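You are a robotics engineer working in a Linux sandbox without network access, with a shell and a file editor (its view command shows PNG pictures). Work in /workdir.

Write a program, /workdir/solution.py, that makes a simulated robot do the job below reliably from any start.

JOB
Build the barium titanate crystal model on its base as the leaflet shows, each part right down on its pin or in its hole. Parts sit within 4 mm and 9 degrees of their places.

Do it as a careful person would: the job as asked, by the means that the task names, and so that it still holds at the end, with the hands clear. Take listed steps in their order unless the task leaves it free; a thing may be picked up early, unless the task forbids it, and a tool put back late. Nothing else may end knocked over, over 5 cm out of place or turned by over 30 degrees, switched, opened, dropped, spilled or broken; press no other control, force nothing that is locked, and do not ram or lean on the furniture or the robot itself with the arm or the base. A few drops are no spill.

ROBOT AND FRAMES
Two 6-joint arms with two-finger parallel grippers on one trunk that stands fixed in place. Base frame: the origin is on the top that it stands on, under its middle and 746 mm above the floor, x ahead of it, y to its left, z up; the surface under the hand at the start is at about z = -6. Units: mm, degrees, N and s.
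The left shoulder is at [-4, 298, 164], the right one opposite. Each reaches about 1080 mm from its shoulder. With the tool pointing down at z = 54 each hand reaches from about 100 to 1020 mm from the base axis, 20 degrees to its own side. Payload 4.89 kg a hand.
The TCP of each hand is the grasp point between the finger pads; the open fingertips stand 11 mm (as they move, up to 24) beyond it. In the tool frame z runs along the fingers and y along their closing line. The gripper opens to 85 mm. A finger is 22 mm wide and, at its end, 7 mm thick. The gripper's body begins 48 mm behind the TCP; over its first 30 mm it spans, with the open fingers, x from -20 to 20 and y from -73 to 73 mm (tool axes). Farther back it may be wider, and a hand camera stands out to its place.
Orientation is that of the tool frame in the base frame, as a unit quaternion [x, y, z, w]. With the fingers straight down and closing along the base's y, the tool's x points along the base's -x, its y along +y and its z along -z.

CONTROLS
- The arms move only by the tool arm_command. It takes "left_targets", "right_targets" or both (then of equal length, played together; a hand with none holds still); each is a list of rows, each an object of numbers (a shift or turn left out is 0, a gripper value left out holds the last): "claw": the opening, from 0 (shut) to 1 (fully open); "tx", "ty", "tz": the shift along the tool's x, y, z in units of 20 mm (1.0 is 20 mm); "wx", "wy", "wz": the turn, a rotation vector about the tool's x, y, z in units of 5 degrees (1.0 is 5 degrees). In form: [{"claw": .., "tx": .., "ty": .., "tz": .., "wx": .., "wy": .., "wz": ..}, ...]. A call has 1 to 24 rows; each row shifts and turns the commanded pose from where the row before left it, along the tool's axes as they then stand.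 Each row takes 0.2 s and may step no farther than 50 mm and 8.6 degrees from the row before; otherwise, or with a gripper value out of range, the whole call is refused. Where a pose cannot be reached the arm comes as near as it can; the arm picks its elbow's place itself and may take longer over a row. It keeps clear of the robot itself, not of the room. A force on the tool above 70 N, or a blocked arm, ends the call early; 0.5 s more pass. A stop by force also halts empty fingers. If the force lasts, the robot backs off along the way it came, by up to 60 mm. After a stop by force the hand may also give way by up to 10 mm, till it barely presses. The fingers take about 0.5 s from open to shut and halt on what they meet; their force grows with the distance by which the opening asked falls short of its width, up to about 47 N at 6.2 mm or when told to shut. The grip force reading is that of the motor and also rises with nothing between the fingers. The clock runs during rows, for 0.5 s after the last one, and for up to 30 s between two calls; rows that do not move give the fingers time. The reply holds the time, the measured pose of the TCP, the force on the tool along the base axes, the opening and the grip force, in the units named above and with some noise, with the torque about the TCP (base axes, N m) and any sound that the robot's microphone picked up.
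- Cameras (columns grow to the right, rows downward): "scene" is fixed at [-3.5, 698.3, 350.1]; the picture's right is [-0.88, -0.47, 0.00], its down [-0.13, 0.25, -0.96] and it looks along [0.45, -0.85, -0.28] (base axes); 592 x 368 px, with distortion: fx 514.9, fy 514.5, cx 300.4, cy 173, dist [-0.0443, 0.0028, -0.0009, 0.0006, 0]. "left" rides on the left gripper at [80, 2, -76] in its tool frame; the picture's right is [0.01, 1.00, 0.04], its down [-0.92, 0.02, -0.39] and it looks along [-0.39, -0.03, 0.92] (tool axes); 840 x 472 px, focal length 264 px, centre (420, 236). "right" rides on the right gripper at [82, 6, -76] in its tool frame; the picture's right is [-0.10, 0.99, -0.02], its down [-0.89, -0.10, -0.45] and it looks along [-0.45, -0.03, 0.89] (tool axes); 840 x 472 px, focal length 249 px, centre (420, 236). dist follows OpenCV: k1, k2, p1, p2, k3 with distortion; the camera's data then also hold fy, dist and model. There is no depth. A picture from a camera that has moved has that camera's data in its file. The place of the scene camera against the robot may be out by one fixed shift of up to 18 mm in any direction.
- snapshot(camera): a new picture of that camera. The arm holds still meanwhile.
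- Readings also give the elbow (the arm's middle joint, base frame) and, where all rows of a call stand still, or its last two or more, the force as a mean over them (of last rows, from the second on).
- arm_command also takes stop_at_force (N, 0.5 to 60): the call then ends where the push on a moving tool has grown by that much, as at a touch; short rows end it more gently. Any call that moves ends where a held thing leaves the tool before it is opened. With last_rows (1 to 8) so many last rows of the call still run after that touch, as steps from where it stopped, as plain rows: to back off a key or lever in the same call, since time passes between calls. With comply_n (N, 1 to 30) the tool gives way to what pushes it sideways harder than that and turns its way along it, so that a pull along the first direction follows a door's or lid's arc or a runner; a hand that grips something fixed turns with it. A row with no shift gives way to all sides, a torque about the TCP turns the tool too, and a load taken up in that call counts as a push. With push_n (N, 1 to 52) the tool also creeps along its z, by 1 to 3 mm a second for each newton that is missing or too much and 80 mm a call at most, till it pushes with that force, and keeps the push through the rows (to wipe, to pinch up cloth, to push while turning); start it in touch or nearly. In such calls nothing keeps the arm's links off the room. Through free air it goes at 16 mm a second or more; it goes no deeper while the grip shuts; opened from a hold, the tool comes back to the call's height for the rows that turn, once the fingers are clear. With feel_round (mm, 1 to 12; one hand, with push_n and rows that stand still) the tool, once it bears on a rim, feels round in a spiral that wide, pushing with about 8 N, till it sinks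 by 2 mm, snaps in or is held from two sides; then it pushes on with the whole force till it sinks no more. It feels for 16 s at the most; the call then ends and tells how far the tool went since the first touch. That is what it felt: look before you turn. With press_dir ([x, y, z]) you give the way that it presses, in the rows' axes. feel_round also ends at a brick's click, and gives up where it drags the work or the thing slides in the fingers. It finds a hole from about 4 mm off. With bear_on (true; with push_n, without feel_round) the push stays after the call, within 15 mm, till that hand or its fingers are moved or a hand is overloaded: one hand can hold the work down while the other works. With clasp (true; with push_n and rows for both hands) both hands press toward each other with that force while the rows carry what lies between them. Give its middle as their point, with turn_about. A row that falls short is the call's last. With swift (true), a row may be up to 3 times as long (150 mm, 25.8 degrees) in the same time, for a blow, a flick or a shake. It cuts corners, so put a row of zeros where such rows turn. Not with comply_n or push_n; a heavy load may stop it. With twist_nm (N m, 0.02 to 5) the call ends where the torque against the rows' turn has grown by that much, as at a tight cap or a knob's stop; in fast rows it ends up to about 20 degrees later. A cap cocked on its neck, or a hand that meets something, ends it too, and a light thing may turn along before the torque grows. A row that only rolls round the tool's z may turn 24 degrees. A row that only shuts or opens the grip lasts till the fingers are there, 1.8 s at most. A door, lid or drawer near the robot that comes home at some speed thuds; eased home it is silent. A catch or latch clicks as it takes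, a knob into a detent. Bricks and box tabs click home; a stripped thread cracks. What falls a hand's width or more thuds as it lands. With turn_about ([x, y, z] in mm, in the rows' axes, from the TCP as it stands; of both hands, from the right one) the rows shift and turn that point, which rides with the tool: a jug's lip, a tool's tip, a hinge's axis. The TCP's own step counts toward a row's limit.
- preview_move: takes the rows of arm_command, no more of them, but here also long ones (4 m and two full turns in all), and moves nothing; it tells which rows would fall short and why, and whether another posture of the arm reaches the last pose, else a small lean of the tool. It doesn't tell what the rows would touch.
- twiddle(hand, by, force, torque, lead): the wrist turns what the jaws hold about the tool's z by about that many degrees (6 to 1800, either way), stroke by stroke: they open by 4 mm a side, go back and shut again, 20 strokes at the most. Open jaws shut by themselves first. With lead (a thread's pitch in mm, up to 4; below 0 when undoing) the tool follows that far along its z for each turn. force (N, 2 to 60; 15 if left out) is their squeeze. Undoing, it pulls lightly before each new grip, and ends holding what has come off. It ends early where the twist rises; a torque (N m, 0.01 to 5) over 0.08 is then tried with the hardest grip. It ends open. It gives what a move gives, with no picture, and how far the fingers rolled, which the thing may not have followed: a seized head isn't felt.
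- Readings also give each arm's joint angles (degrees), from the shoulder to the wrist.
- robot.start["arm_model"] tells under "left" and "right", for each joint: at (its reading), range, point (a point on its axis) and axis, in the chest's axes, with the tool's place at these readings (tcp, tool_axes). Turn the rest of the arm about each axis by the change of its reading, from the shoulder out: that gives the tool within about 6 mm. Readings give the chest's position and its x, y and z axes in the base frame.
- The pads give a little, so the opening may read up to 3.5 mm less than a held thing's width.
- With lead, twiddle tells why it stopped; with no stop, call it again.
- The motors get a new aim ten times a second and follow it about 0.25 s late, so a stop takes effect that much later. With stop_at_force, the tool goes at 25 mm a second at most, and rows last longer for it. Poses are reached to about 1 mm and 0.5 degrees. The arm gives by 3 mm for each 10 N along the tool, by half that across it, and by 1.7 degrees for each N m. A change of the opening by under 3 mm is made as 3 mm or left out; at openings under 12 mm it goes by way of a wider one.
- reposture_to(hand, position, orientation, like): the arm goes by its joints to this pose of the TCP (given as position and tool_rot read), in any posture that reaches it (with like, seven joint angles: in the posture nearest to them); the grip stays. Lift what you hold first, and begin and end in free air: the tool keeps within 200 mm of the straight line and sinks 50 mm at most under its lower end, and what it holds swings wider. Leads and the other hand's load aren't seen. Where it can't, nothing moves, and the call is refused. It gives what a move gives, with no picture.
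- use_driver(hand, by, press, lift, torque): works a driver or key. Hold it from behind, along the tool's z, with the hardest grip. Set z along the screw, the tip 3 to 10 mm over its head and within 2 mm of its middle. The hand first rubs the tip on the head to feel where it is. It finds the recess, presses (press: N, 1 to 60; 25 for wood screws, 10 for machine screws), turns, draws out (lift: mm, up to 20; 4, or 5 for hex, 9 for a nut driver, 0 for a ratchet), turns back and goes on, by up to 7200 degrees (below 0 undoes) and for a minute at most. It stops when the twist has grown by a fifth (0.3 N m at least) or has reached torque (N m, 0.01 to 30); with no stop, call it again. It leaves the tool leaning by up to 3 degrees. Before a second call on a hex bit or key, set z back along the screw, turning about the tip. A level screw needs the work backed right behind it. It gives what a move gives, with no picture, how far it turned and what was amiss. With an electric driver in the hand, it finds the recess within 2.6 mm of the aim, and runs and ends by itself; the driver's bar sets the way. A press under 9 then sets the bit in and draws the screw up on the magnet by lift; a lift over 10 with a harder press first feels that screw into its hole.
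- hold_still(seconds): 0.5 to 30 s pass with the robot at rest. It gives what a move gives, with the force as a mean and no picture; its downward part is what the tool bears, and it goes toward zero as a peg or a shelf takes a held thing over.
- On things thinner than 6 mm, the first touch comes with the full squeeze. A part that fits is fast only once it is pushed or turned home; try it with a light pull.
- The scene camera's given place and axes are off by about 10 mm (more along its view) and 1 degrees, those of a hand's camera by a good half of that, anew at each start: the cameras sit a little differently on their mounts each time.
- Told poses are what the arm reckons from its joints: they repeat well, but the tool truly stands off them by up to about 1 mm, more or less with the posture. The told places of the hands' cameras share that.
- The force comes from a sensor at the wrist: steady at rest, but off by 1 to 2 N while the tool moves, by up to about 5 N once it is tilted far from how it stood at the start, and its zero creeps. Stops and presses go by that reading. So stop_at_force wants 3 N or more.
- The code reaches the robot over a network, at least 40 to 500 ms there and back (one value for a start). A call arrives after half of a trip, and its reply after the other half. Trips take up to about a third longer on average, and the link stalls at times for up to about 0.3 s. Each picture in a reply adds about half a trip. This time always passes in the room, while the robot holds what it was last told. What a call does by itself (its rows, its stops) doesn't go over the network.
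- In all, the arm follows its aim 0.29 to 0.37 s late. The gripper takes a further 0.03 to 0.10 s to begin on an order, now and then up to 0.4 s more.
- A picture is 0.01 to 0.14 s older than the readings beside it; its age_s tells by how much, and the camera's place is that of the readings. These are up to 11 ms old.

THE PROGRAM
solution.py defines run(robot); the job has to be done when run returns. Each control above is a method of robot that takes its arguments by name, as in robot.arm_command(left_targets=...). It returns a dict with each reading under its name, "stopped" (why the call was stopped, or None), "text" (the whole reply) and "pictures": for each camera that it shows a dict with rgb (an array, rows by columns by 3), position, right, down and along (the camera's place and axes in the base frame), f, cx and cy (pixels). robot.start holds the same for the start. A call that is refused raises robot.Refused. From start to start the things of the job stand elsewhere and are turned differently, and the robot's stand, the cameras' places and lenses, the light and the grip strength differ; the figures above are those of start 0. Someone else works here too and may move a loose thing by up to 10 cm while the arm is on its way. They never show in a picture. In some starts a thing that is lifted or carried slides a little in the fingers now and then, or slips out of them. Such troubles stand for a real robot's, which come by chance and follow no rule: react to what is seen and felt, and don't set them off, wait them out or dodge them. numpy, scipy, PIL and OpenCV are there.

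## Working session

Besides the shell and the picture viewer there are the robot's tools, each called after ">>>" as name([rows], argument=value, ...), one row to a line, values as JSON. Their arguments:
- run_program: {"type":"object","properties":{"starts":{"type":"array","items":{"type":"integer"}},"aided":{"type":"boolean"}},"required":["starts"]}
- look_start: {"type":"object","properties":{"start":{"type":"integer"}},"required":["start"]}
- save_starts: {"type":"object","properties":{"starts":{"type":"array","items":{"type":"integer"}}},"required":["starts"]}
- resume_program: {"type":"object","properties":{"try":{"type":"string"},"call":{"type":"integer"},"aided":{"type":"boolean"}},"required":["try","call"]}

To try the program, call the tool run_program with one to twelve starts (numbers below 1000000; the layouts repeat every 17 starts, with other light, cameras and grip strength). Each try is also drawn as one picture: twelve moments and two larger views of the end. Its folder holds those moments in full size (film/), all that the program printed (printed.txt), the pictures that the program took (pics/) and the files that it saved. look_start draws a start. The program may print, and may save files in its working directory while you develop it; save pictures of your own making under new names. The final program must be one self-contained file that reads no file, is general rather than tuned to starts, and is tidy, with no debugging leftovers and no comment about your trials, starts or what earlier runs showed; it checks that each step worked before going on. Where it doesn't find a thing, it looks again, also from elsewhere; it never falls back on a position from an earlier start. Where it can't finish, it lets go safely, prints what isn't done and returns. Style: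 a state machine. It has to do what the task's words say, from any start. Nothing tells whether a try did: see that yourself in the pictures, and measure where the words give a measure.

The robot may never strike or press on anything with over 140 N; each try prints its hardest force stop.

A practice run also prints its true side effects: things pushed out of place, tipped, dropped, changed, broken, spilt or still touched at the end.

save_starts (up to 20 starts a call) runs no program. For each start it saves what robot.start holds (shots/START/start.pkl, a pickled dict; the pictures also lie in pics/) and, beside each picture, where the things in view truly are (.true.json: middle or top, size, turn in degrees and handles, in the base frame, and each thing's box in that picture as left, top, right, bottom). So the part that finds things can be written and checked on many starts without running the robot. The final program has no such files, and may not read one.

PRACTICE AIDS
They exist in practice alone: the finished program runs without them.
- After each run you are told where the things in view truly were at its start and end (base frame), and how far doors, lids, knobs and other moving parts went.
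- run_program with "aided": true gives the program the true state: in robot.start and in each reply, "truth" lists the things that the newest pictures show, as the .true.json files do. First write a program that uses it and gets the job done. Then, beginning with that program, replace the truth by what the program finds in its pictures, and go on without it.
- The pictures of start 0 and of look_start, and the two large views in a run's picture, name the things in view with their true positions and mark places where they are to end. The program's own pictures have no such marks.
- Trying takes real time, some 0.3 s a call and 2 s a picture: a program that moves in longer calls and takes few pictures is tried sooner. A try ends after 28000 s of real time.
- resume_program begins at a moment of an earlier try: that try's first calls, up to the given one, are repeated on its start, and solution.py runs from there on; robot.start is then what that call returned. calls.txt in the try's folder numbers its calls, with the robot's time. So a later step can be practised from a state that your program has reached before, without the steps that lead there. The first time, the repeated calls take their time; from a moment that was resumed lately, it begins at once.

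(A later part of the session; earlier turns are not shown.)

```bash
cd /workdir && cat dev/src/35_gripper.py dev/src/40_fit.py dev/src/50_find.py
```

```text
# ---------------------------------------------------------------- the robot's shape

MAX_WIDTH, TOOL_LENGTH = 85.0, 242.0
SHOULDER_HEIGHT, UPPER_ARM, FOREARM, WRIST_ASIDE = 164.2, 425.0, 392.0, 134.0
CAMERA_PLACE = np.array([80.0, 0.0, -76.0])


def fingertip(width):
    """How far the fingertips stand beyond the TCP; they swing on links as they close."""
    return np.sqrt(57.5 ** 2 - (width / 2 - 5.7) ** 2) - 33.0


@lru_cache(maxsize=None)
def gripper_shape(width):
    """Boxes (low and high corners) of the gripper's +y half, and spheres that cover its whole surface."""
    gap, tip = width / 2, fingertip(width)
    pieces = (((-11, gap, tip - 38), (11, gap + 7.5, tip), 3.7, 0),
              ((-8, gap + 7, tip - 40), (8, gap + 14, tip - 5), 4.5, 0),
              ((-19.5, gap + 1, tip - 56), (19.5, gap + 15, tip - 38), 7, 1),
              ((-14, gap + 10, tip - 62), (14, gap + 33, tip - 42), 8, 2),
              ((-20, 7, -60), (20, gap / 2 + 52, min(tip - 54, -44)), 12, 4),
              ((-20, 0, -100), (20, 73, -48), 14, 5),
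              ((-38, 0, -200), (38, 40, -75), 16, 4),
              ((38, 0, -118), (108, 26, -60), 14, 6))
    points, radii = [], []
    for low, high, spacing, radius in pieces:
        ticks = [np.linspace(a, b, int(np.ceil((b - a) / spacing)) + 1) for a, b in zip(low, high)]
        grid = np.stack(np.meshgrid(*ticks), -1).reshape(-1, 3)
        grid = grid[((grid == high) | ((grid == low) & (grid != 0))).any(1)]
        points += [grid, grid * [1, -1, 1]]
        radii.append(np.full(2 * len(grid), float(radius)))
    boxes = np.array([piece[:2] for piece in pieces], float)
    boxes[boxes[:, 0, 1] == 0, 0, 1] = -10
    return boxes, np.concatenate(points), np.concatenate(radii)


class Gripper(Solid):
    """A gripper with its camera; its origin is the TCP."""
    middle, radius = np.array([20.0, 0.0, -80.0]), 145.0

    def __init__(self, origin, axes, width):
        super().__init__(origin, axes)
        self.width = float(np.clip(width, 0, MAX_WIDTH))
        self.boxes, self.points, self.radii = gripper_shape(round(2 * self.width) / 2)

    @property
    def wrist(self):
        return self.origin - TOOL_LENGTH * self.axis

    def opened(self, width):
        return Gripper(self.origin, self.axes, width)

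    def own_distance(self, local):
        folded = np.stack([local[..., 0], abs(local[..., 1]), local[..., 2]], -1)
        return np.minimum.reduce([box_distance(folded - (low + high) / 2, (high - low) / 2) for low, high in self.boxes])

    def cloud(self):
        return self.at(self.points), self.radii


class Link:
    """A link of an arm, as a capsule."""

    def __init__(self, start, end, radius):
        self.start, self.end, self.radius = start, end, radius

    def bounds(self):
        return (self.start + self.end) / 2, norm(self.end - self.start) / 2 + self.radius

    def distance(self, points):
        span = self.end - self.start
        share = np.clip((points - self.start) @ span / (span @ span), 0, 1)
        return norm(points - self.start - share[..., None] * span) - self.radius

    def cloud(self):
        points = np.linspace(self.start, self.end, int(norm(self.end - self.start) / 20) + 2)
        return points, np.full(len(points), self.radius + 6.0)


def clearance(bodies, solids, enough=40.0):
    """The least gap between some bodies and some solids, counted up to enough."""
    clouds = [body.cloud() for body in bodies]
    points, radii = (np.concatenate(values) for values in zip(*clouds))
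    least = enough
    for solid in solids:
        centre, radius = solid.bounds()
        near = norm(points - centre) < radius + radii + max(least, 0)
        if near.any():
            least = min(least, (solid.distance(points[near]) - radii[near]).min())
    return least


def clear(bodies, solids, gap):
    return clearance(bodies, solids, gap + 1) > gap


# ---------------------------------------------------------------- fitting things to pictures

Fit = namedtuple("Fit", "thing support count")


def measure_outlines(thing, view, solids, reach, sharp):
    """The visible outline points of a thing with their normals, the offsets of the edges found, and weights."""
    found = []
    for line in thing.outlines(view.eye):
        seen = view.sees(line.points, [thing, *solids])
        if seen.any():
            pixels, normals = view.normals(*(values[seen] for values in line[:3]))
            shade = None if sharp and line.shade is not brightness else line.shade
            found.append((line.points[seen], normals, *view.edges(pixels, normals, reach, shade)))
    return [np.concatenate(values) for values in zip(*found)]


def fit(thing, views, solids, doubt, pivot=None, axes=np.eye(3), reaches=(6, 3, 2), motion=np.zeros(6)):
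    """Move a thing until its outlines lie on the edges in the views.

    doubt: how far it may be off, in mm along the given axes and in degrees about them at the pivot.
    The support is the share of its visible outline that was found."""
    pivot = thing.origin if pivot is None else pivot
    stiffness = 1 / np.maximum(doubt, 1e-3) ** 2
    fitted = thing.moved(axes @ motion[:3], turn(axes @ motion[3:]), pivot)
    for reach in reaches:
        rows = []
        for view in views:
            found = measure_outlines(fitted, view, solids, reach, sharp=reach < 3)
            if found:
                points, normals, offsets, weights = found
                pixels = view.project(points)
                by_shift = np.stack([((view.project(points + 0.01 * axis) - pixels) * normals).sum(1) / 0.01
                                     for axis in axes.T], 1)
                by_turn = np.radians(np.cross((points - pivot) @ axes - motion[:3], by_shift))
                rows.append(np.c_[by_shift, by_turn, offsets, weights])
        if not rows:
            return Fit(thing, 0.0, 0)
        rows = np.concatenate(rows)
        slopes, offsets, weights, step = rows[:, :6], rows[:, 6], rows[:, 7], np.zeros(6)
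        for width in reach * np.array([1, 0.6, 0.4, 0.25, 0.2, 0.2]):
            trust = weights / (1 + ((offsets - slopes @ step) / width) ** 2)
            step = np.linalg.solve((slopes.T * trust) @ slopes + np.diag(stiffness),
                                   (slopes.T * trust) @ offsets - stiffness * motion)
        motion = motion + step
        fitted = thing.moved(axes @ motion[:3], turn(axes @ motion[3:]), pivot)
    return Fit(fitted, np.mean((abs(offsets - slopes @ step) < 0.9) & (weights > 0.05)), len(offsets))


def seek(thing, views, solids, doubt, pivot=None, axes=np.eye(3)):
    """Like fit, but first tries many poses within the doubt, so that thin outlines take the right edges."""
    pivot = thing.origin if pivot is None else pivot
    visible = []
    for view in views:
        line = joined(thing.outlines(view.eye))
        seen = view.sees(line.points, [thing, *solids])
        visible.append((view, line.points[seen] - pivot, view.normals(*(values[seen] for values in line[:3]))[1]))
    random, best, spread = np.random.default_rng(0), np.zeros((1, 6)), np.array(doubt, float)
    for _ in range(4):
        motions = np.r_[best, best[random.integers(len(best), size=250)] + spread * random.normal(size=(250, 6))]
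        shifts, rotations = motions[:, :3] @ axes.T, turn(motions[:, 3:] @ axes.T)
        scores = sum(view.edginess(view.project(pivot + shifts[:, None] + arms @ rotations.transpose(0, 2, 1)),
                                   normals).clip(0).sum(1) for view, arms, normals in visible)
        scores = scores - 0.5 * ((motions / np.maximum(doubt, 1e-3)) ** 2).sum(1)
        best, spread = motions[np.argsort(-scores)[:6]], spread / 2
    return fit(thing, views, solids, doubt, pivot, axes, (3, 2, 2), best[0])


def match_flat(views, centre, extent, step, yaws, shade, templates):
    """The best place for one of some flat templates near a centre: score, place, yaw and the template's index."""
    along, aside = (np.arange(-half, half + step / 2, step) for half in np.broadcast_to(extent, 2))
    best = (-np.inf,)
    for yaw in yaws:
        grid = centre + along[:, None, None] * heading(yaw) + aside[:, None] * heading(yaw + 90)
        total, count = 0, 0
        for view in views:
            pixels = view.project(grid)
            seen = view.inside(pixels, 0)
            total, count = total + shade(view.sample(pixels)) * seen, count + seen
        image = (total / np.maximum(count, 1)).astype(np.float32)
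        image[::2, ::2] += 0.05 * image.max()  # a faint pattern, so that blank areas match nothing
        for index, template in enumerate(templates):
            scores = cv2.matchTemplate(image, template.astype(np.float32), cv2.TM_CCOEFF_NORMED)
            i, j = np.unravel_index(scores.argmax(), scores.shape)
            if scores[i, j] > best[0]:
                best = (scores[i, j], grid[i + template.shape[0] // 2, j + template.shape[1] // 2], yaw, index)
    return best


def flat_grid(half, step):
    """Distances from the middle along both axes for the cells of a template."""
    ticks = [abs(np.arange(-int(h / step), int(h / step) + 1)) * step for h in half]
    return np.stack(np.meshgrid(*ticks, indexing="ij"), -1)


def find_base(views, centre, extent, scales):
    """The base, roughly, by its white plate, dark square and sockets."""
    step, templates = 2.5, []
    for scale in scales:
        cells = flat_grid((HALF_BASE, HALF_BASE), step / scale)
        out, along = cells.max(-1), cells.min(-1)
        white = (out < HALF_PLATE) & (abs(out - HALF_CELL) > 2) & (np.hypot(out - HALF_CELL, along) > 9)
        templates.append(cv2.GaussianBlur(white.astype(np.float32), (0, 0), 0.8))
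    score, place, yaw, index = match_flat(views, centre, extent, step, np.arange(-45, 45, 3.0),
                                          whiteness, templates)
    return Base(place, turn([0, 0, yaw]), scales[index]), score


def fit_base(base, view, solids, doubt=(5, 5, 2, 0, 0, 2)):
    """The base as one view shows it, searching ever more widely round its supposed pose."""
    for reaches in ((5, 3, 2), (14, 8, 4, 3, 2)):
        found = fit(base, [view], solids, doubt, reaches=reaches)
        if found.support > 0.75:
            return found
    rough, _ = find_base([view], base.origin, 220, base.scale * np.array([0.93, 1.0, 1.07]))
    spin = wrap(bearing(rough.axes[:, 0]) - bearing(base.axes[:, 0]), 90)
    again = fit(base.moved(rough.origin - base.origin, turn(spin * UP)), [view], solids, doubt, reaches=reaches)
    return max(found, again, key=lambda each: each.support)


def calibrate(base, views):
    """Solve for a camera's mount together with the base's pose and scale. Gives the base as a Fit."""
    mount, found = views[0].mount, []
    for view in views:
        rough = fit_base(base, view, [], doubt=(20, 20, 20, 1, 1, 5))
        if rough.support > 0.6:
            points, normals, offsets, weights = measure_outlines(rough.thing, view, [], 2, sharp=True)
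            found.append((view, rough.thing.local(points), normals, weights,
                          view.project(points) + offsets[:, None] * normals))
    if len(found) < 4:
        return Fit(base, 0.0, len(found))

    def posed(x):
        mount.set(x[5:])
        return Base(x[:3], turn([0, 0, x[3]]), x[4] / 100)

    def misfit(x):
        trial = posed(x)
        return np.concatenate([((view.project(trial.at(local)) - pixels) * normals).sum(1) * weights
                               for view, local, normals, weights, pixels in found])

    x = np.r_[base.origin, bearing(base.axes[:, 0]), 100 * base.scale, mount.error]
    for width in (5.0, 0.3):
        x = least_squares(misfit, x, loss="soft_l1", f_scale=width).x
    return Fit(posed(x), np.mean(abs(misfit(x)) < 0.7), len(found))


def plate_gains(base, views):
    """Colour gains that make the base's white plate neutral."""
    spots = base.at([[x, y, 0] for x in (-76, -35, 25, 76) for y in (-76, -35, 25, 76)])
    rgb = np.concatenate([view.sample(view.project(spots), view.raw)[view.sees(spots, [])] for view in views])
    rgb = rgb[rgb.max(1) <= max(245, np.percentile(rgb.max(1), 20))]
    return np.median(rgb.mean(1, keepdims=True) / np.maximum(rgb, 1), 0).astype(np.float32)


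# ---------------------------------------------------------------- finding loose parts

COLOUR_LEVELS = {greenness: (0.26, 0.19), redness: (0.45, 0.35), blueness: (0.2, 0.12)}


def patch_depths(view, shade, level):
    """For each pixel, how deep it lies in a patch of a colour; highlights and bores are filled in."""
    other = cv2.GaussianBlur(shade(view.rgb), (0, 0), 1.0) < level
    _, labels, stats, _ = cv2.connectedComponentsWithStats(other.astype(np.uint8), connectivity=4)
    patches = ~other | (stats[labels, cv2.CC_STAT_AREA] < 250)
    depths = cv2.distanceTransform(np.pad(patches, 1).astype(np.uint8), cv2.DIST_L2, 0)[1:-1, 1:-1]
    return cv2.GaussianBlur(depths, (0, 0), 1.0)


def ball_guesses(views, shade, radius, heights):
    """Places where patches of a colour in several views agree with a ball's size, the best first."""
    guesses = []
    for level in COLOUR_LEVELS[shade]:
        depths = [patch_depths(view, shade, level) for view in views]
        for view, own in zip(views, depths):
            for row, column in summits(own, 9, 3.5)[:60]:
                ray = np.r_[[column, row] - view.middle, view.focal] @ view.axes
                places = view.eye + ray * ((heights - view.eye[2]) / min(ray[2], -1))[:, None]
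                total, count = 0.0, 0
                for other, depth in zip(views, depths):
                    pixels = other.project(places)
                    size = other.sample(pixels, depth) * ((places - other.eye) @ other.axes[2]) / other.focal
                    seen = other.inside(pixels, 8)
                    total, count = total + seen * np.maximum(1 - abs(size / radius - 0.95), 0), count + seen
                scores = total / np.maximum(count, 2)
                guesses.append((scores.max(), places[scores.argmax()]))
    return [place for score, place in sorted(guesses, key=lambda guess: -guess[0]) if score > 0.45]


def coloured(ball, views, solids):
    """The share of a ball's visible face that shows its colour, and in how many views it can be seen."""
    centre, radius, shade = ball.level(ball.kind.ball[0]), ball.kind.ball[1] * ball.scale, ball.kind.shade
    shares = []
    for view in views:
        toward = unit(view.eye - centre)
        face = circle(centre + 0.72 * radius * toward, toward, 0.72 * radius, 16).points
        seen = view.sees(face, solids)
        if seen.sum() > 7:
            shares.append(np.mean(shade(view.colours(face[seen])) > COLOUR_LEVELS[shade][1]))
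    return np.mean(shares or [0]), len(shares)


def find_balls(views, kind, centre, extent, base, solids):
    """Plain spheres of a kind's size and colour near a centre that are none of the known solids."""
    radius, scale, table = kind.ball[1], base.scale, base.table
    sphere = replace(kind, length=2 * radius, ball=(radius, radius), shafts=(), drilled=False)
    tried = [part.level(part.kind.ball[0]) for part in solids if isinstance(part, Part) and part.kind.ball]
    balls = []
    for guess in ball_guesses(views, kind.shade, radius * scale, table + np.arange(radius - 4, 125, 2.0)):
        fresh = all(norm(guess - place) > 0.5 * radius for place in tried)
        if fresh and abs(guess - centre)[:2].max() < extent and clearance_of(guess, [*solids, *balls]) > 4:
            tried.append(guess)
            found = fit(Part(sphere, guess - UP * radius * scale, np.eye(3), scale), views, [*solids, *balls],
                        [10, 10, 10, 0, 0, 0], reaches=(8, 5, 3, 2))
            share, count = coloured(found.thing, views, [*solids, *balls])
            if found.support > 0.45 and share > 0.55 and count > 1:
                if clearance_of(found.thing.centre, [*solids, *balls]) > 0.6 * radius:
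                    balls.append(found.thing)
    return balls


def clearance_of(point, solids):
    return min([solid.distance(point) for solid in solids], default=np.inf)


def shaft_scores(kind, views, origins, axes, scale):
    """From 0 to 1: how well a part's wooden shaft and steel ends show, for many origins and axes at once."""
    scores = 1.0
    for heights, radius, material in kind.marks:
        points = origins[..., None, :] + scale * np.array(heights)[:, None] * axes[..., None, :]
        total, count = 0.0, 0
        for view in views:
            aside = (radius + 3.5) * scale * unit(np.cross(axes[..., None, :], view.eye - points))
            pixels = view.project(points)
            beside = [material(view.colours(points + offset)) for offset in (aside, -aside)]
            seen = view.inside(pixels)
            alone = 1 - (0.35 if material is steeliness else 0.1) * (beside[0] + beside[1])
            total, count = total + (seen * material(view.sample(pixels)) * alone).mean(-1), count + seen.mean(-1)
        scores = scores * total / np.maximum(count, 2)
    return scores ** (1 / len(kind.marks))


def with_shaft(ball, kind, views, table, solids):
    """The part of a kind whose shaft best fits on a ball, as a Fit."""
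    scale, height = ball.scale, kind.ball[0] * ball.scale
    steepest = np.degrees(np.arcsin(np.clip((ball.centre[2] - table + 3) / height, 0, 1)))
    axes = np.concatenate([directions(np.arange(0, 360, 2 / max(np.cos(np.radians(rise)), 0.004)), rise)
                           for rise in np.arange(steepest, -16, -2.0)])
    scores = shaft_scores(kind, views, ball.centre - height * axes, axes, scale) + 0.3 * (axes[:, 2] > 0.9999)
    best = Fit(None, 0.0, 0)
    for _ in range(4):
        axis = axes[scores.argmax()]
        if scores.max() < 0.4:
            break
        found = seek(Part(kind, ball.centre - height * axis, upright(axis), scale), views, solids,
                     [0.5, 0.5, 0.5, 2.5, 2.5, 0], ball.centre, upright(axis))
        bare = Part(replace(kind, ball=None), found.thing.origin, found.thing.axes, scale)
        _, support, count = fit(bare, views, [ball, *solids], np.zeros(6), reaches=(2,))
        if support > best.support and count > 30:
            best = Fit(found.thing, support, count)
        scores[axes @ axis > 0.99] = 0
    return best


def with_bore(ball, kind, views, solids):
    """The drilled ball whose bore best fits the dark spots on a ball, and how dark they are, from 0 to 1."""
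    radius = kind.ball[1] * ball.scale
    axes = np.concatenate([directions(np.arange(0, 360, 5 / max(np.cos(np.radians(rise)), 0.01)), rise)
                           for rise in np.arange(90, -1, -5.0)])
    total, weight = np.zeros(len(axes)), np.full(len(axes), 0.15)
    for view in views:
        ends = axes * np.sign(axes @ (view.eye - ball.centre))[:, None]
        facing = (ends * unit(view.eye - ball.centre - radius * ends)).sum(1)
        facing = np.maximum(facing - 0.25, 0) * view.sees(ball.centre + radius * ends, solids)
        first, second = across(ends)
        around = np.stack([0.88 * ends + 0.47 * aside for aside in (first, second, -first, -second)])
        outer = np.sort(view.colours(ball.centre + radius * around).max(-1), 0)[1]
        inner = view.colours(ball.centre + 0.86 * radius * ends).max(-1)
        total, weight = total + facing * (1 - inner / (outer + 1)), weight + facing
    axis = axes[(total / weight).argmax()]
    return Part(kind, ball.centre - kind.length / 2 * ball.scale * axis, upright(axis), ball.scale), (total / weight).max()


def standing_rods(views, centre, extent, scale):
    """Guesses at corner rods that stand near a centre, the likeliest first."""
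    ticks = np.arange(-extent, extent, 2.0)
    feet = centre + ticks[:, None, None] * heading(0) + ticks[None, :, None] * heading(90)
    scores = cv2.GaussianBlur(shaft_scores(ROD, views, feet, UP, scale), (0, 0), 0.6)
    return [Part(ROD, feet[i, j], np.eye(3), scale) for i, j in summits(scores, 9, 0.45)[:24]]


def find_frame(views, centre, extent, scale, solids):
    """The frame, lying about level near a centre, as a Fit."""
    step = 2.0
    cells = flat_grid((76, 76), step / scale)
    steel = Frame(np.zeros(3), np.eye(3), 1.0).distance(np.dstack([cells, np.full(cells.shape[:2], 2.0)])) < 0
    template = cv2.GaussianBlur(steel.astype(np.float32), (0, 0), 0.8)
    template -= cv2.GaussianBlur(template, (0, 0), 3.0)
    _, place, yaw, _ = match_flat(views, centre, extent, step, np.arange(-45, 45, 2.5),
                                  whiteness, [template])
    return seek(Frame(place - UP * FRAME.length * scale, turn(yaw * UP), scale), views, solids, [2, 2, 2, 1, 1, 1.5])


def part_of_ball(ball, views, table, solids):
    """The part to which a ball belongs, if its bore or shaft can be made out."""
    aloft = ball.centre[2] > table + 50
    for kind in (STALK, CENTRE, GREEN, RED) if aloft else (GREEN, RED, STALK, CENTRE):
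        if kind.shade is ball.kind.shade and kind.drilled:
            part, darkness = with_bore(ball, kind, views, solids)
            if darkness > 0.35:
                return fit(part, views, solids, [1, 1, 1, 5, 5, 5], part.centre, reaches=(3, 2)).thing
        elif kind.shade is ball.kind.shade:
            found = with_shaft(ball, kind, views, table, solids)
            note("shaft", kind.name, ball.centre, found.support, found.count)
            if found.support > (0.3 if aloft else 0.42):
                return found.thing
    return None


def find_parts(views, centre, extent, base, solids):
    """The parts near a centre that are not among the known solids."""
    scale, table, balls, parts = base.scale, base.table, [], []
    on_tray = np.r_[centre[:2], table + TRAY_HEIGHT * scale]

    def lacking(kind):
        known = [solid for solid in [*solids, *parts] if isinstance(solid, Part) and solid.kind is kind]
        return len(known) < sum(seat.kind is kind for seat in SEATS)

    for kind in (GREEN, RED, CENTRE):
        balls += find_balls(views, kind, on_tray, extent, base, [*solids, *balls])
    for ball in balls:
        part = part_of_ball(ball, views, table, [*solids, *(other for other in balls if other is not ball)])
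        if part is not None and lacking(part.kind):
            parts.append(part)
    if lacking(FRAME):
        found = find_frame(views, on_tray + 17 * scale * UP, extent + 60, scale, [*solids, *parts])
        note("frame", found.support, found.count)
        if found.support > 0.6:
            parts.append(found.thing)
    for guess in standing_rods(views, on_tray, extent, scale) if lacking(ROD) else ():
        if lacking(ROD) and clearance_of(guess.centre, [*solids, *parts]) > 5:
            found = seek(guess, views, [*solids, *parts], [2, 2, 2, 0.7, 0.7, 0], guess.centre)
            note("rod", found.thing.origin, found.support, found.count)
            if found.support > 0.48 and found.count > 150:
                parts.append(found.thing)
    return parts


# ---------------------------------------------------------------- finding what stands around

def find_tray(views, centre, extent, scale, solids):
    """The board of a tray near a centre, as a Fit."""
    step = 4.0
    template = (flat_grid(Tray.HALF + 16, step / scale) < Tray.HALF).all(-1)
    _, place, yaw, _ = match_flat(views, centre, extent, step, np.arange(-90, 90, 3.0), woodiness, [template])
    return fit(Tray(place, turn(yaw * UP), scale), views, solids, [10, 10, 0, 0, 0, 3], reaches=(8, 4, 2.5, 2))


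def furnish(board, views, parts):
    """Which of the two trays a board is and which way round it lies, by where steel holders show on it."""
    def steel(tray):
        rims = np.concatenate([circle(tray.at([x, y, height + 0.3]), UP, 7.0, 8).points
                               for x, y, radius, height in tray.posts if radius > 5])
        shares = np.concatenate([steeliness(view.colours(rims[view.sees(rims, parts)])) for view in views])
        return shares.sum() / (len(shares) + 8)

    return max((kind(board.origin, turn(spin * UP) @ board.axes, board.scale)
                for kind in (BallTray, RodTray) for spin in (0, 180)), key=steel)


def find_room(views, base):
    """Boxes for the table, the leaflet with all that is behind it, and whatever lies beyond the mat's sides."""
    ground, step = np.r_[base.origin[:2], base.table], 4.0
    room = [Box(ground - 50 * UP, np.eye(3), [2000, 2000, 50])]
    template = np.pad(np.ones((9, 95)), ((8, 0), (5, 5)))
    score, foot, yaw, _ = match_flat(views, ground + 200 * heading(0), (130, 340), step, np.arange(-24, 25, 2.0),
                                     whiteness, [template])
    if score > 0.5:
        lengths = np.arange(-300, 301, 4.0)
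        line = foot + 12 * heading(yaw) + lengths[:, None] * heading(yaw + 90)
        paper = np.mean([whiteness(view.colours(line)) for view in views], 0)
        ends = lengths[np.flatnonzero(paper > 0.65 * np.median(paper[abs(lengths) < 150]))[[0, -1]]]
        sheet, half = turn(yaw * UP) @ turn([0, -63, 0]), np.ptp(ends) * np.array([0.37, 0.52, 0.05])
        note("leaflet", score, foot, yaw, ends)
        room.append(Box(foot + sheet @ [half[0], ends.mean(), -half[2]], sheet, half))
        room.append(Box(foot + 390 * heading(yaw), turn(yaw * UP), [200, 2000, 345]))
    for side, view in zip((90, -90), views):
        ranges, edges = np.arange(400, 800, 2.0), []
        for yaw in np.arange(side - 12, side + 13):
            pixels = view.project(ground + ranges[:, None, None] * heading(yaw)
                                  + np.arange(-150, 100, 5)[:, None] * heading(yaw - side))
            rgb = view.sample(pixels)
            mat = np.where(view.inside(pixels), (rgb[..., 1] - rgb[..., 0]) / (rgb[..., 1] + 12), 0.1)
            fall = -gaussian_filter1d(mat.clip(0, 0.2).mean(1), 2, order=1)
            edges.append((fall.max(), ranges[fall.argmax()], yaw))
        fall, distance, yaw = max(edges)
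        note("wall", fall, distance, yaw)
        if fall > 0.01:
            room.append(Box(ground + (distance + 200) * heading(yaw), turn(yaw * UP), [200, 2000, 350]))
    return room
```

```bash
cd /workdir && cat dev/src/60_arm.py dev/src/70_rig.py dev/src/80_grasp.py
```

```text
# ---------------------------------------------------------------- one arm

MAST = Link(np.array([10.0, 0.0, 50.0]), np.array([-155.0, 0.0, 810.0]), 42)


class Setback(Exception):
    """A step has gone wrong; the text says how."""


class Hand:
    """One arm: its readings, the pose last commanded, the part that it holds, and the shape of its links."""

    def __init__(self, robot, side):
        self.robot, self.side = robot, side
        self.sign = 1 if side == "left" else -1
        self.foot = np.array([60.0, 420.0 * self.sign, 0.0])
        self.mount = Mount()
        self.hold = None
        self.read(robot.start)
        self.aim = self.gripper

    def read(self, reply):
        axes = Rotation.from_quat(reply[self.side + "_tool_rot"]).as_matrix()
        self.gripper = Gripper(reply[self.side + "_position"], axes, reply[self.side + "_grip_width"])
        self.force = np.array(reply[self.side + "_wrist_force"])

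    def take(self, part):
        """Note that a part now sits so in the fingers."""
        self.hold = (part, self.gripper)

    def load(self, pose=None):
        """The held part, with the gripper as it stands or at another pose."""
        return self.hold[0].carried(self.hold[1], pose or self.gripper)

    def radius(self, pose):
        return norm((pose.wrist - self.foot)[:2])

    def facing(self, pose):
        aside = np.arcsin(min(WRIST_ASIDE / self.radius(pose), 1))
        return bearing(pose.wrist - self.foot) + self.sign * np.degrees(aside)

    def twist(self, pose):
        return wrap(tool_yaw(swing(pose.axis, -UP) @ pose.axes) - self.facing(pose))

    def links(self, pose):
        """The arm's links from its column outward, or None where the pose is out of easy reach."""
        ahead, left = heading(self.facing(pose)), heading(self.facing(pose) + 90)
        inward, shoulder = -self.sign * left, self.foot + SHOULDER_HEIGHT * UP
        onward = unit(np.cross(pose.axis, left))
        knuckle = pose.wrist - 100 * onward
        out, up = (knuckle - shoulder) @ ahead, (knuckle - shoulder)[2]
        span = np.hypot(out, up)
        if self.radius(pose) < 165 or not 150 < span < 800:
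            return None
        rise = np.arctan2(up, out) + np.arccos((UPPER_ARM ** 2 + span ** 2 - FOREARM ** 2) / (2 * UPPER_ARM * span))
        elbow = shoulder + UPPER_ARM * (np.cos(rise) * ahead + np.sin(rise) * UP)
        return [Link(self.foot + 130 * UP, shoulder, 60),
                Link(shoulder + 38 * inward, shoulder + 158 * inward, 60),
                Link(shoulder + 138 * inward, elbow + 138 * inward, 50),
                Link(elbow + 138 * inward, elbow + 7 * inward, 58),
                Link(elbow + 7 * inward, knuckle - 127 * inward, 38),
                Link(knuckle - 157 * inward, knuckle, 40),
                Link(knuckle - 20 * onward, pose.wrist, 40),
                Link(pose.wrist - 20 * pose.axis, pose.wrist + 40 * pose.axis, 40)]

    def tool(self, pose):
        """The gripper at a pose, with what it holds."""
        return [pose.opened(self.gripper.width), self.load(pose)] if self.hold else [pose]

    def bodies(self, pose):
        return [*self.tool(pose), *(self.links(pose) or [])]

    def fits(self, pose, obstacles, margin, spare=0.0):
        """Whether the arm can take a pose with its links free and the tool a margin away from the obstacles."""
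        links = self.links(pose)
        if links is None or abs(self.twist(pose)) > 160 - spare or not clear(links, [MAST, *obstacles], spare):
            return False
        tool, trunk = self.tool(pose), [Link(self.foot, links[0].end, 75), *links[1:5], MAST]
        return clear(tool, trunk, 12 + spare) and clear(tool, obstacles, margin + spare)

    def between(self, start, goal, share):
        """A pose on the way from one to another that neither winds the wrist too far nor brings it too near."""
        def blend(value):
            return (1 - share) * value(start) + share * value(goal)

        yaw = blend(lambda pose: self.facing(pose) + self.twist(pose))
        axes = swing(-UP, blend(lambda pose: pose.axis)) @ tool_axes(yaw)
        pose = Gripper(blend(lambda pose: pose.origin), axes, goal.width)
        lack = min(self.radius(start), self.radius(goal), 280) - self.radius(pose)
        return pose.moved(max(lack, 0) * heading(bearing(pose.wrist - self.foot)))

    def leg(self, start, goal, step=None):
        """Poses for the rows from one pose to another, easing in and out."""
        step = step or (30.0 if self.hold else 45.0)
        count = max(int(norm(goal.origin - start.origin) / step), 1)
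        while count < 200:
            speeds = np.minimum((np.minimum(np.arange(count), np.arange(count)[::-1]) + 0.7) / 2.4, 1)
            poses = [self.between(start, goal, share) for share in np.cumsum(speeds) / speeds.sum()]
            haste = max(max(norm(b.origin - a.origin) / step, norm(rotvec_of(a.axes.T @ b.axes)) / 8.2) / speed
                        for a, b, speed in zip([start, *poses], poses, speeds))
            if haste <= 1:
                return poses if haste > 0.001 else []
            count = max(count + 1, int(haste * speeds.sum()))
        raise Setback(f"the {self.side} arm has no smooth way")

    def rows(self, poses):
        """The robot's argument that leads the commanded pose through some poses."""
        rows = []
        for last, pose in zip([self.aim, *poses], poses):
            steps = np.r_[(pose.origin - last.origin) @ last.axes / 20, rotvec_of(last.axes.T @ pose.axes) / 5]
            rows.append(dict(zip(("tx", "ty", "tz", "wx", "wy", "wz"), steps.tolist())))
            if pose.width != last.width:
                rows[-1]["claw"] = pose.width / MAX_WIDTH
        return {self.side + "_targets": rows}

    def can_follow(self, poses):
        sample = poses[::-(len(poses) // 24 + 1)][::-1]
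        text = self.robot.preview_move(**self.rows(sample))["text"]
        note("preview", text[:200], poses[-1].origin) if "fall short" in text else 0
        return "fall short" not in text

    def follow(self, poses, **options):
        """Play poses as rows. False if the tool was stopped on the way."""
        for first in range(0, len(poses), 24):
            chunk = poses[first:first + 24]
            reply = self.robot.arm_command(**self.rows(chunk), **options)
            self.read(reply)
            self.aim = chunk[-1]
            note(self.side, len(chunk), "t", reply["t"], self.aim.origin, "err", self.gripper.origin - self.aim.origin, rotvec_of(self.gripper.axes @ self.aim.axes.T), "F", self.force, "w", self.gripper.width, reply["stopped"], extras(reply))
            if reply["stopped"] is not None or norm(self.gripper.origin - self.aim.origin) > 6:
                self.track(1.0)
                return False
            self.track(0.3 if norm(self.force) < 3 else 0.1)
        return True

    def track(self, gain):
        """Draw the reckoned aim toward the readings, since the rows' small errors add up."""
        rotation = turn(gain * rotvec_of(self.gripper.axes @ self.aim.axes.T))
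        self.aim = self.aim.moved(gain * (self.gripper.origin - self.aim.origin), rotation)

    def go(self, goal, step=None, **options):
        return self.follow(self.leg(self.aim, goal, step), **options)

    def rise(self, height, step=12.0):
        return self.go(self.aim.moved(height * UP), step)

    def open_to(self, width):
        self.follow([self.aim.opened(width)] * 2)


# ---------------------------------------------------------------- both arms in the scene

class Scene:
    """What is known of the workplace."""

    def __init__(self):
        self.base = None
        self.room, self.trays, self.unseen, self.loose, self.placed = [], [], [], [], {}

    def things(self, *apart):
        """The kit's pieces, apart from some."""
        things = [self.base, *self.trays, *self.loose, *self.placed.values()]
        return [thing for thing in things if thing is not None and thing not in apart]

    def obstacles(self, *apart):
        return [*self.things(*apart), *self.room, *self.unseen]

    def ground(self, points):
        """The points of the table, the trays or the base that lie under some points."""
        under = np.array(points, float)
        under[..., 2] = self.base.table
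        for board in [*self.trays, self.base]:
            over = (abs(board.local(under)[..., :2]) < board.HALF).all(-1)
            under[..., 2] = np.where(over, board.origin[2], under[..., 2])
        return under

    def next_seat(self):
        return next((seat for seat in SEATS if seat not in self.placed), None)

    def seated(self, seat):
        """A part as it is to sit in a seat."""
        pose = self.base.at(seat.place), self.base.axes, self.base.scale
        return Frame(*pose) if seat.kind is FRAME else Part(seat.kind, *pose)

    def sits(self, part, seat):
        """Whether a part is right down in a seat."""
        away = part.centre - self.seated(seat).centre
        note("offset", away, part.tilt) if norm(away) < 20 else 0
        return (part.kind is seat.kind and norm(away[:2]) < 3.2 and abs(away[2]) < 2.8
                and part.tilt < (2 if seat.kind is FRAME else 8))

    def move_base(self, base):
        self.placed = {seat: part.carried(self.base, base) for seat, part in self.placed.items()}
        self.base = base


def camera_pose(eye, target, yaw, width):
    """A gripper with its camera at the eye, leaning no more than is needed to have the target well in view."""
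    x, y, z = tool_axes(yaw).T @ unit(target - eye)
    pitch = np.degrees(np.arctan2(x, np.hypot(y, z))) + 7
    roll = -np.degrees(np.arctan2(y, z))
    axes = tool_axes(yaw) @ turn([roll - np.clip(roll, -30, 30), 0, 0]) @ turn([0, pitch - np.clip(pitch, -12, 0), 0])
    return Gripper(eye - axes @ CAMERA_PLACE, axes, width)


class Rig:
    """Moves the two arms about without touching the scene or each other, and takes pictures."""
    MARGIN, SPARE, ARM_MARGIN = 15.0, 3.0, 25.0

    def __init__(self, robot, scene):
        self.robot, self.scene = robot, scene
        self.hands = [Hand(robot, "left"), Hand(robot, "right")]
        self.random, self.variety = np.random.default_rng(0), 0.0

    def other(self, hand):
        return self.hands[hand is self.hands[0]]

    def nearest(self, point):
        return self.hands[int(point[1] < self.scene.base.origin[1] - 1)]

    def picture(self, hand):
        picture = self.robot.snapshot(camera=hand.side)["pictures"][hand.side]
        return View(picture, hand.mount, [each.gripper for each in self.hands])

    def cheapest(self, options, extra_cost=lambda option: 0):
        """Pairs of cost and option give the options in the order of their whole cost.

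        The extra cost is worked out only as needed, and None rules an option out.
        The variety shuffles the order a little, so that a second attempt differs from the first."""
        queue = [(cost + self.variety * self.random.random(), False, index) for index, (cost, _) in enumerate(options)]
        heapq.heapify(queue)
        while queue:
            cost, whole, index = heapq.heappop(queue)
            if whole:
                yield options[index][1]
            elif (extra := extra_cost(options[index][1])) is not None:
                heapq.heappush(queue, (cost + extra, True, index))

    def route(self, hand, goal, then=()):
        """Poses that lead up, across as low as is safe, and down to a goal; None if there is no way."""
        obstacles, start, wide = self.scene.obstacles(), hand.aim, max(hand.aim.width, goal.width)
        if not hand.fits(goal, obstacles, 0, self.SPARE):
            return None

        def free(poses):
            return all(hand.fits(pose.opened(wide), obstacles, self.MARGIN) for pose in poses)

        heights = max(start.origin[2], goal.origin[2]) + np.array([0, 25, 50, 80, 110, 150, 200, 270])
        levels = [[pose.moved((height - pose.origin[2]) * UP) for pose in (start, goal)] for height in heights]
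        for detour, (first, last) in product((False, True), filter(free, [[start, goal], *levels])):
            stops = [first, last]
            if detour:
                middle = hand.between(first, last, 0.5)
                stops.insert(1, middle.moved((hand.foot + [340, -170 * hand.sign, 0] - middle.wrist) * [1, 1, 0]))
            crossing = [pose for a, b in zip(stops, stops[1:]) for pose in hand.leg(a, b)]
            if free(crossing):
                descent = hand.leg(last, goal)
                route = [*hand.leg(start, first), *crossing, *descent] or [goal]
                if all(hand.fits(pose, obstacles, 1.5) for pose in descent) and hand.can_follow([*route, *then]):
                    return route
        return None

    def apart(self, hand, poses, bodies):
        return all(clear(hand.bodies(pose), bodies, self.ARM_MARGIN) for pose in poses)

    def step_aside(self, hand, goal):
        """Go to a goal if there is a way past the other arm as it stands."""
        other, route = self.other(hand), self.route(hand, goal)
        if route is None or not self.apart(hand, route[2:], other.bodies(other.aim)):
            return False
        self.drive(hand, route)
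        return True

    def make_way(self, hand, poses):
        """Take the other arm out of the way of some poses of a hand. False if that can't be done."""
        other = self.other(hand)
        if self.apart(hand, poses, other.bodies(other.aim)):
            return True
        places = [other.foot + reach * heading(other.sign * angle) + height * UP for reach in (340, 430, 530)
                  for angle in (-40, -25, -10, 5, 25) for height in (220, 330, 460)]
        places.sort(key=lambda place: norm(place - other.aim.origin))
        rests = (Gripper(place, tool_axes(0), other.aim.width) for place in places)
        return any(self.apart(hand, poses[::-1], other.bodies(rest)) and self.step_aside(other, rest) for rest in rests)

    def drive(self, hand, route):
        if not hand.follow(route):
            raise Setback(f"the {hand.side} arm was stopped on its way")

    def try_move(self, hand, goal, then=()):
        """Go to a goal if there is a way, with the other arm also clear of the poses that are to follow."""
        route = self.route(hand, goal, then)
        if route is None or not self.make_way(hand, [*route[2:], goal, *then]):
            return False
        self.drive(hand, route)
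        return True

    def effort(self, hand, pose):
        """About how many rows it takes to get to a pose."""
        return max(norm(pose.origin - hand.aim.origin) / 45, abs(hand.twist(pose) - hand.twist(hand.aim)) / 8)

    def look_around(self, centre, spin=0.0):
        """Views of a place from four sides, or from as near to these as a hand gets."""
        hand, views = self.nearest(centre), []
        for side in spin + hand.sign * np.array([-50, -130, 130, 50]):
            options = []
            for out, height, shift in product((150, 90, 30, -60), (250, 310), (0, -25, 25, -55, 55)):
                eye = centre + out * heading(side + shift) + height * UP
                for yaw in range(-90, 91, 45) if all(norm(eye - view.eye) > 70 for view in views) else ():
                    pose = camera_pose(eye, centre, yaw, MAX_WIDTH)
                    lean = angle_between(pose.axis, -UP)
                    options.append((self.effort(hand, pose) + (height - out + 2 * abs(shift) + lean) / 4, pose))
            if any(self.try_move(hand, pose) for pose in self.cheapest(options) if self.roomy(hand, pose)):
                views.append(self.picture(hand))
        return views

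    def roomy(self, hand, pose):
        return hand.fits(pose, self.scene.obstacles(), self.MARGIN, self.SPARE)

    def watch(self, hand, part):
        """A view of a part from the other hand's camera, across the line of sight of this hand's own."""
        other, scene = self.other(hand), self.scene
        screens, target = [*scene.things(part), part, hand.gripper], (2 * part.centre + scene.base.origin) / 3
        sight = unit(hand.gripper.at(CAMERA_PLACE) - part.origin)

        def dimness(eye):
            shown = unhidden(eye, joined(part.outlines(eye)).points, screens).mean()
            sine = norm(np.cross(sight, unit(eye - part.origin)))
            return norm(eye - part.centre) / max(sine, 0.01) / max(shown, 0.01) ** 0.5 / 3

        eye = other.aim.at(CAMERA_PLACE)
        ideal = camera_pose(eye, target, other.facing(other.aim) + other.twist(other.aim), 0)
        stay = angle_between(ideal.axis, other.aim.axis) < 16 and not self.variety
        options = [(dimness(eye) - 40, other.aim)] if stay else []
        for angle, out, height in product(range(-100, 101, 25), (190, 250, 330), (150, 200, 250, 320)):
            eye = np.r_[part.centre[:2], scene.base.origin[2] + height] + out * heading(other.sign * 100 + angle)
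            cost = dimness(eye)
            for yaw in (-45, 0, 45):
                pose = camera_pose(eye, target, yaw, 20)
                options.append((cost + self.effort(other, pose) + angle_between(pose.axis, -UP) / 3, pose))
        strokes = [hand.aim.moved(height * UP) for height in (-40, 0, 50)]
        for pose in self.cheapest(options):
            if pose is other.aim or (self.roomy(other, pose) and self.apart(hand, strokes, other.bodies(pose))
                                     and self.step_aside(other, pose)):
                return self.picture(other)
        raise Setback("there is no place to watch from")


# ---------------------------------------------------------------- planning grasps

Grasp = namedtuple("Grasp", "hand part pose width shallow")
HOVER, LET_GO, LEAST_GAP, GOOD_GAP = 55.0, 16.0, 2.0, 8.0


def crowding(gap):
    """The cost of a narrow gap, in rows of travel."""
    return 1.5 * max(GOOD_GAP - gap, 0) ** 2


def head_up(part, pose):
    """The part, with that end counted as its top which points toward a gripper, if both ends are alike."""
    return part.reversed() if part.kind.reversible and part.axis @ pose.axes @ [-0.1, 0, 1] > 0 else part


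def holds(part):
    """Where a part can be gripped: the point, the tool's yaw, the width there and the bite."""
    kind, scale = part.kind, part.scale
    if kind is FRAME:
        return [(part.centre + HALF_CELL * scale * out, bearing(out) + side, kind.grip_width * scale, kind.bite)
                for out, _ in part.sides() for side in (90, -90)]
    if kind.flank and not part.stands:
        return [(end.level(kind.flank), bearing(end.axis) + 180, 10.0 * scale, 11.0) for end in (part, part.reversed())]
    first = 0 if part.stands else bearing(part.axis)
    return [(part.level(kind.grip_height), first + yaw, kind.grip_width * scale, kind.bite) for yaw in range(0, 360, 15)]


def grasp_options(rig, part):
    """Ways to put open fingers round a part, each with the cost of its awkwardness."""
    pitches = (0, 15, -15, 30, -30, 45) if part.stands else (0, 15, -15, 30, -30, 45, 55, 63)
    for (point, yaw, width, bite), pitch in product(holds(part), pitches):
        axes, headroom = tool_axes(yaw, pitch), (point - rig.scene.ground(point))[2] - LEAST_GAP - 0.2
        full = bite * -axes[2, 2] + 11 * abs(axes[2, 0])
        for gap, less in product((8.0, 4.5), (0.0, 3.0, 6.0) if part.kind.drilled else (0.0,)):
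            depth = min(full - less, headroom)
            pose = Gripper(point - (fingertip(width) - bite) * axes[:, 2] + (full - depth) * UP, axes, width + 2 * gap)
            slant = angle_between(head_up(part, pose).axis, -pose.axis)
            cost = abs(pitch) / 3 + slant * 2 / 3 + abs(wrap(yaw)) / 12 + 4 * (8 - gap) + 3 * (full - depth)
            for hand in rig.hands:
                far = 0 if hand is rig.nearest(point) else 45
                yield cost + far, Grasp(hand, part, pose, width, headroom < 7)


def stroke_cost(hand, pose, shut_width, obstacles):
    """The cost of crowding where fingers come down, shut or open, and go up again; None if they would touch."""
    poses = [pose, pose.opened(shut_width)]
    if hand.links(pose) is None or not clear(poses, obstacles, LEAST_GAP):
        return None
    ends = [pose, pose.moved(max(150 - pose.origin[2] / 3, HOVER) * UP)]
    if not all(hand.fits(end, [], 0, Rig.SPARE) for end in ends):
        return None
    links = clearance([link for end in ends for link in hand.links(end)], obstacles, GOOD_GAP)
    raised = [each.moved(height * UP) for each in poses for height in (6, 30)]
    gap = clearance(raised, obstacles, GOOD_GAP)
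    return crowding(gap) + crowding(links) if links > Rig.SPARE and gap > LEAST_GAP else None


def grasps(rig, parts):
    """Ways to take one of some parts, the best first."""
    def extra_cost(grasp):
        hand, part, pose = grasp[:3]
        if hand.links(pose) is None or not clear(hand.bodies(pose), [part], LEAST_GAP):
            return None
        return stroke_cost(hand, pose, grasp.width, rig.scene.obstacles(part))

    return rig.cheapest([option for part in parts for option in grasp_options(rig, part)], extra_cost)


def seating_pose(part, pose, goal, spin=0.0):
    """Where a gripper that holds a part has to be to have it upright at a goal, turned about the vertical by spin."""
    part = head_up(part, pose)
    rotation = turn(spin * UP) @ swing(part.axis, UP)
    if part.kind is FRAME:
        rotation = turn(wrap(bearing(goal.axes[:, 0]) - bearing(rotation @ part.axes[:, 0]), 90) * UP) @ rotation
    return pose.moved(goal.origin - part.origin, rotation, part.origin).opened(0)


def seatings(rig, hand, part, pose, goal):
    """The poses in which a gripper can leave a part upright at a goal, the best first."""
    ends = [seating_pose(part, pose, goal, spin) for spin in range(0, 360, 90 if goal.kind is FRAME else 15)]
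    options = [(abs(hand.twist(end) - hand.twist(pose)) / 30 + abs(tool_yaw(end.axes)) / 10, end) for end in ends]
    obstacles = rig.scene.obstacles(part)
    return rig.cheapest(options, lambda end: stroke_cost(hand, end.opened(pose.width + LET_GO), pose.width, obstacles))


def restings(rig, hand):
    """Poses in which the held part can be left on a tray, with how far it slides into a holder there.

    Those that leave it upright come first, then those that leave it as it is held."""
    scene, part = rig.scene, hand.load()
    spots = [(tray, tray.at([x, y, 0])) for tray in scene.trays for x in range(-84, 85, 14) for y in range(-105, 106, 14)]

    def room(tray, spot):
        around = min(clearance_of(spot + 15 * UP, scene.obstacles(tray)[:1] + scene.loose), 90)
        posts = min([norm(spot - tray.at([x, y, 0])) - radius for x, y, radius, _ in tray.posts]
                    + [abs(tray.local(spot)[1] - y) for y in tray.battens] + [40])
        return around + 2 * posts - norm(spot - part.centre) / 10

    spots = [spot for tray, spot in sorted(spots, key=lambda each: -room(*each))[:60:4]]
    if part.kind.shafts:
        entry = part.kind.shafts[0][1]
        places = [tray.at([x, y, max(height - entry, 0)]) for tray in scene.trays
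                  for x, y, radius, height in tray.posts if radius > 5]
        places.sort(key=lambda place: norm(place - part.centre) / 10 - min(clearance_of(place, scene.loose), 90))
    else:
        entry, places = 0.0, spots
    for place in places:
        goal = part.moved(place - part.origin, swing(part.axis, UP))
        if clear([goal], scene.loose, 10) and clear([goal.moved(20 * UP)], scene.things(), 1):
            yield from ((pose, entry) for pose in islice(seatings(rig, hand, part, hand.gripper, goal), 3))
    lowest = min((points[:, 2] - radii).min() for points, radii in (body.cloud() for body in hand.tool(hand.aim)))
    for spot, lift in product(spots, (1, 16)):
        pose = hand.aim.moved(spot - np.r_[part.centre[:2], lowest - lift])
        if clear(hand.tool(pose), scene.things(), 0):
            yield pose, 0.0
```

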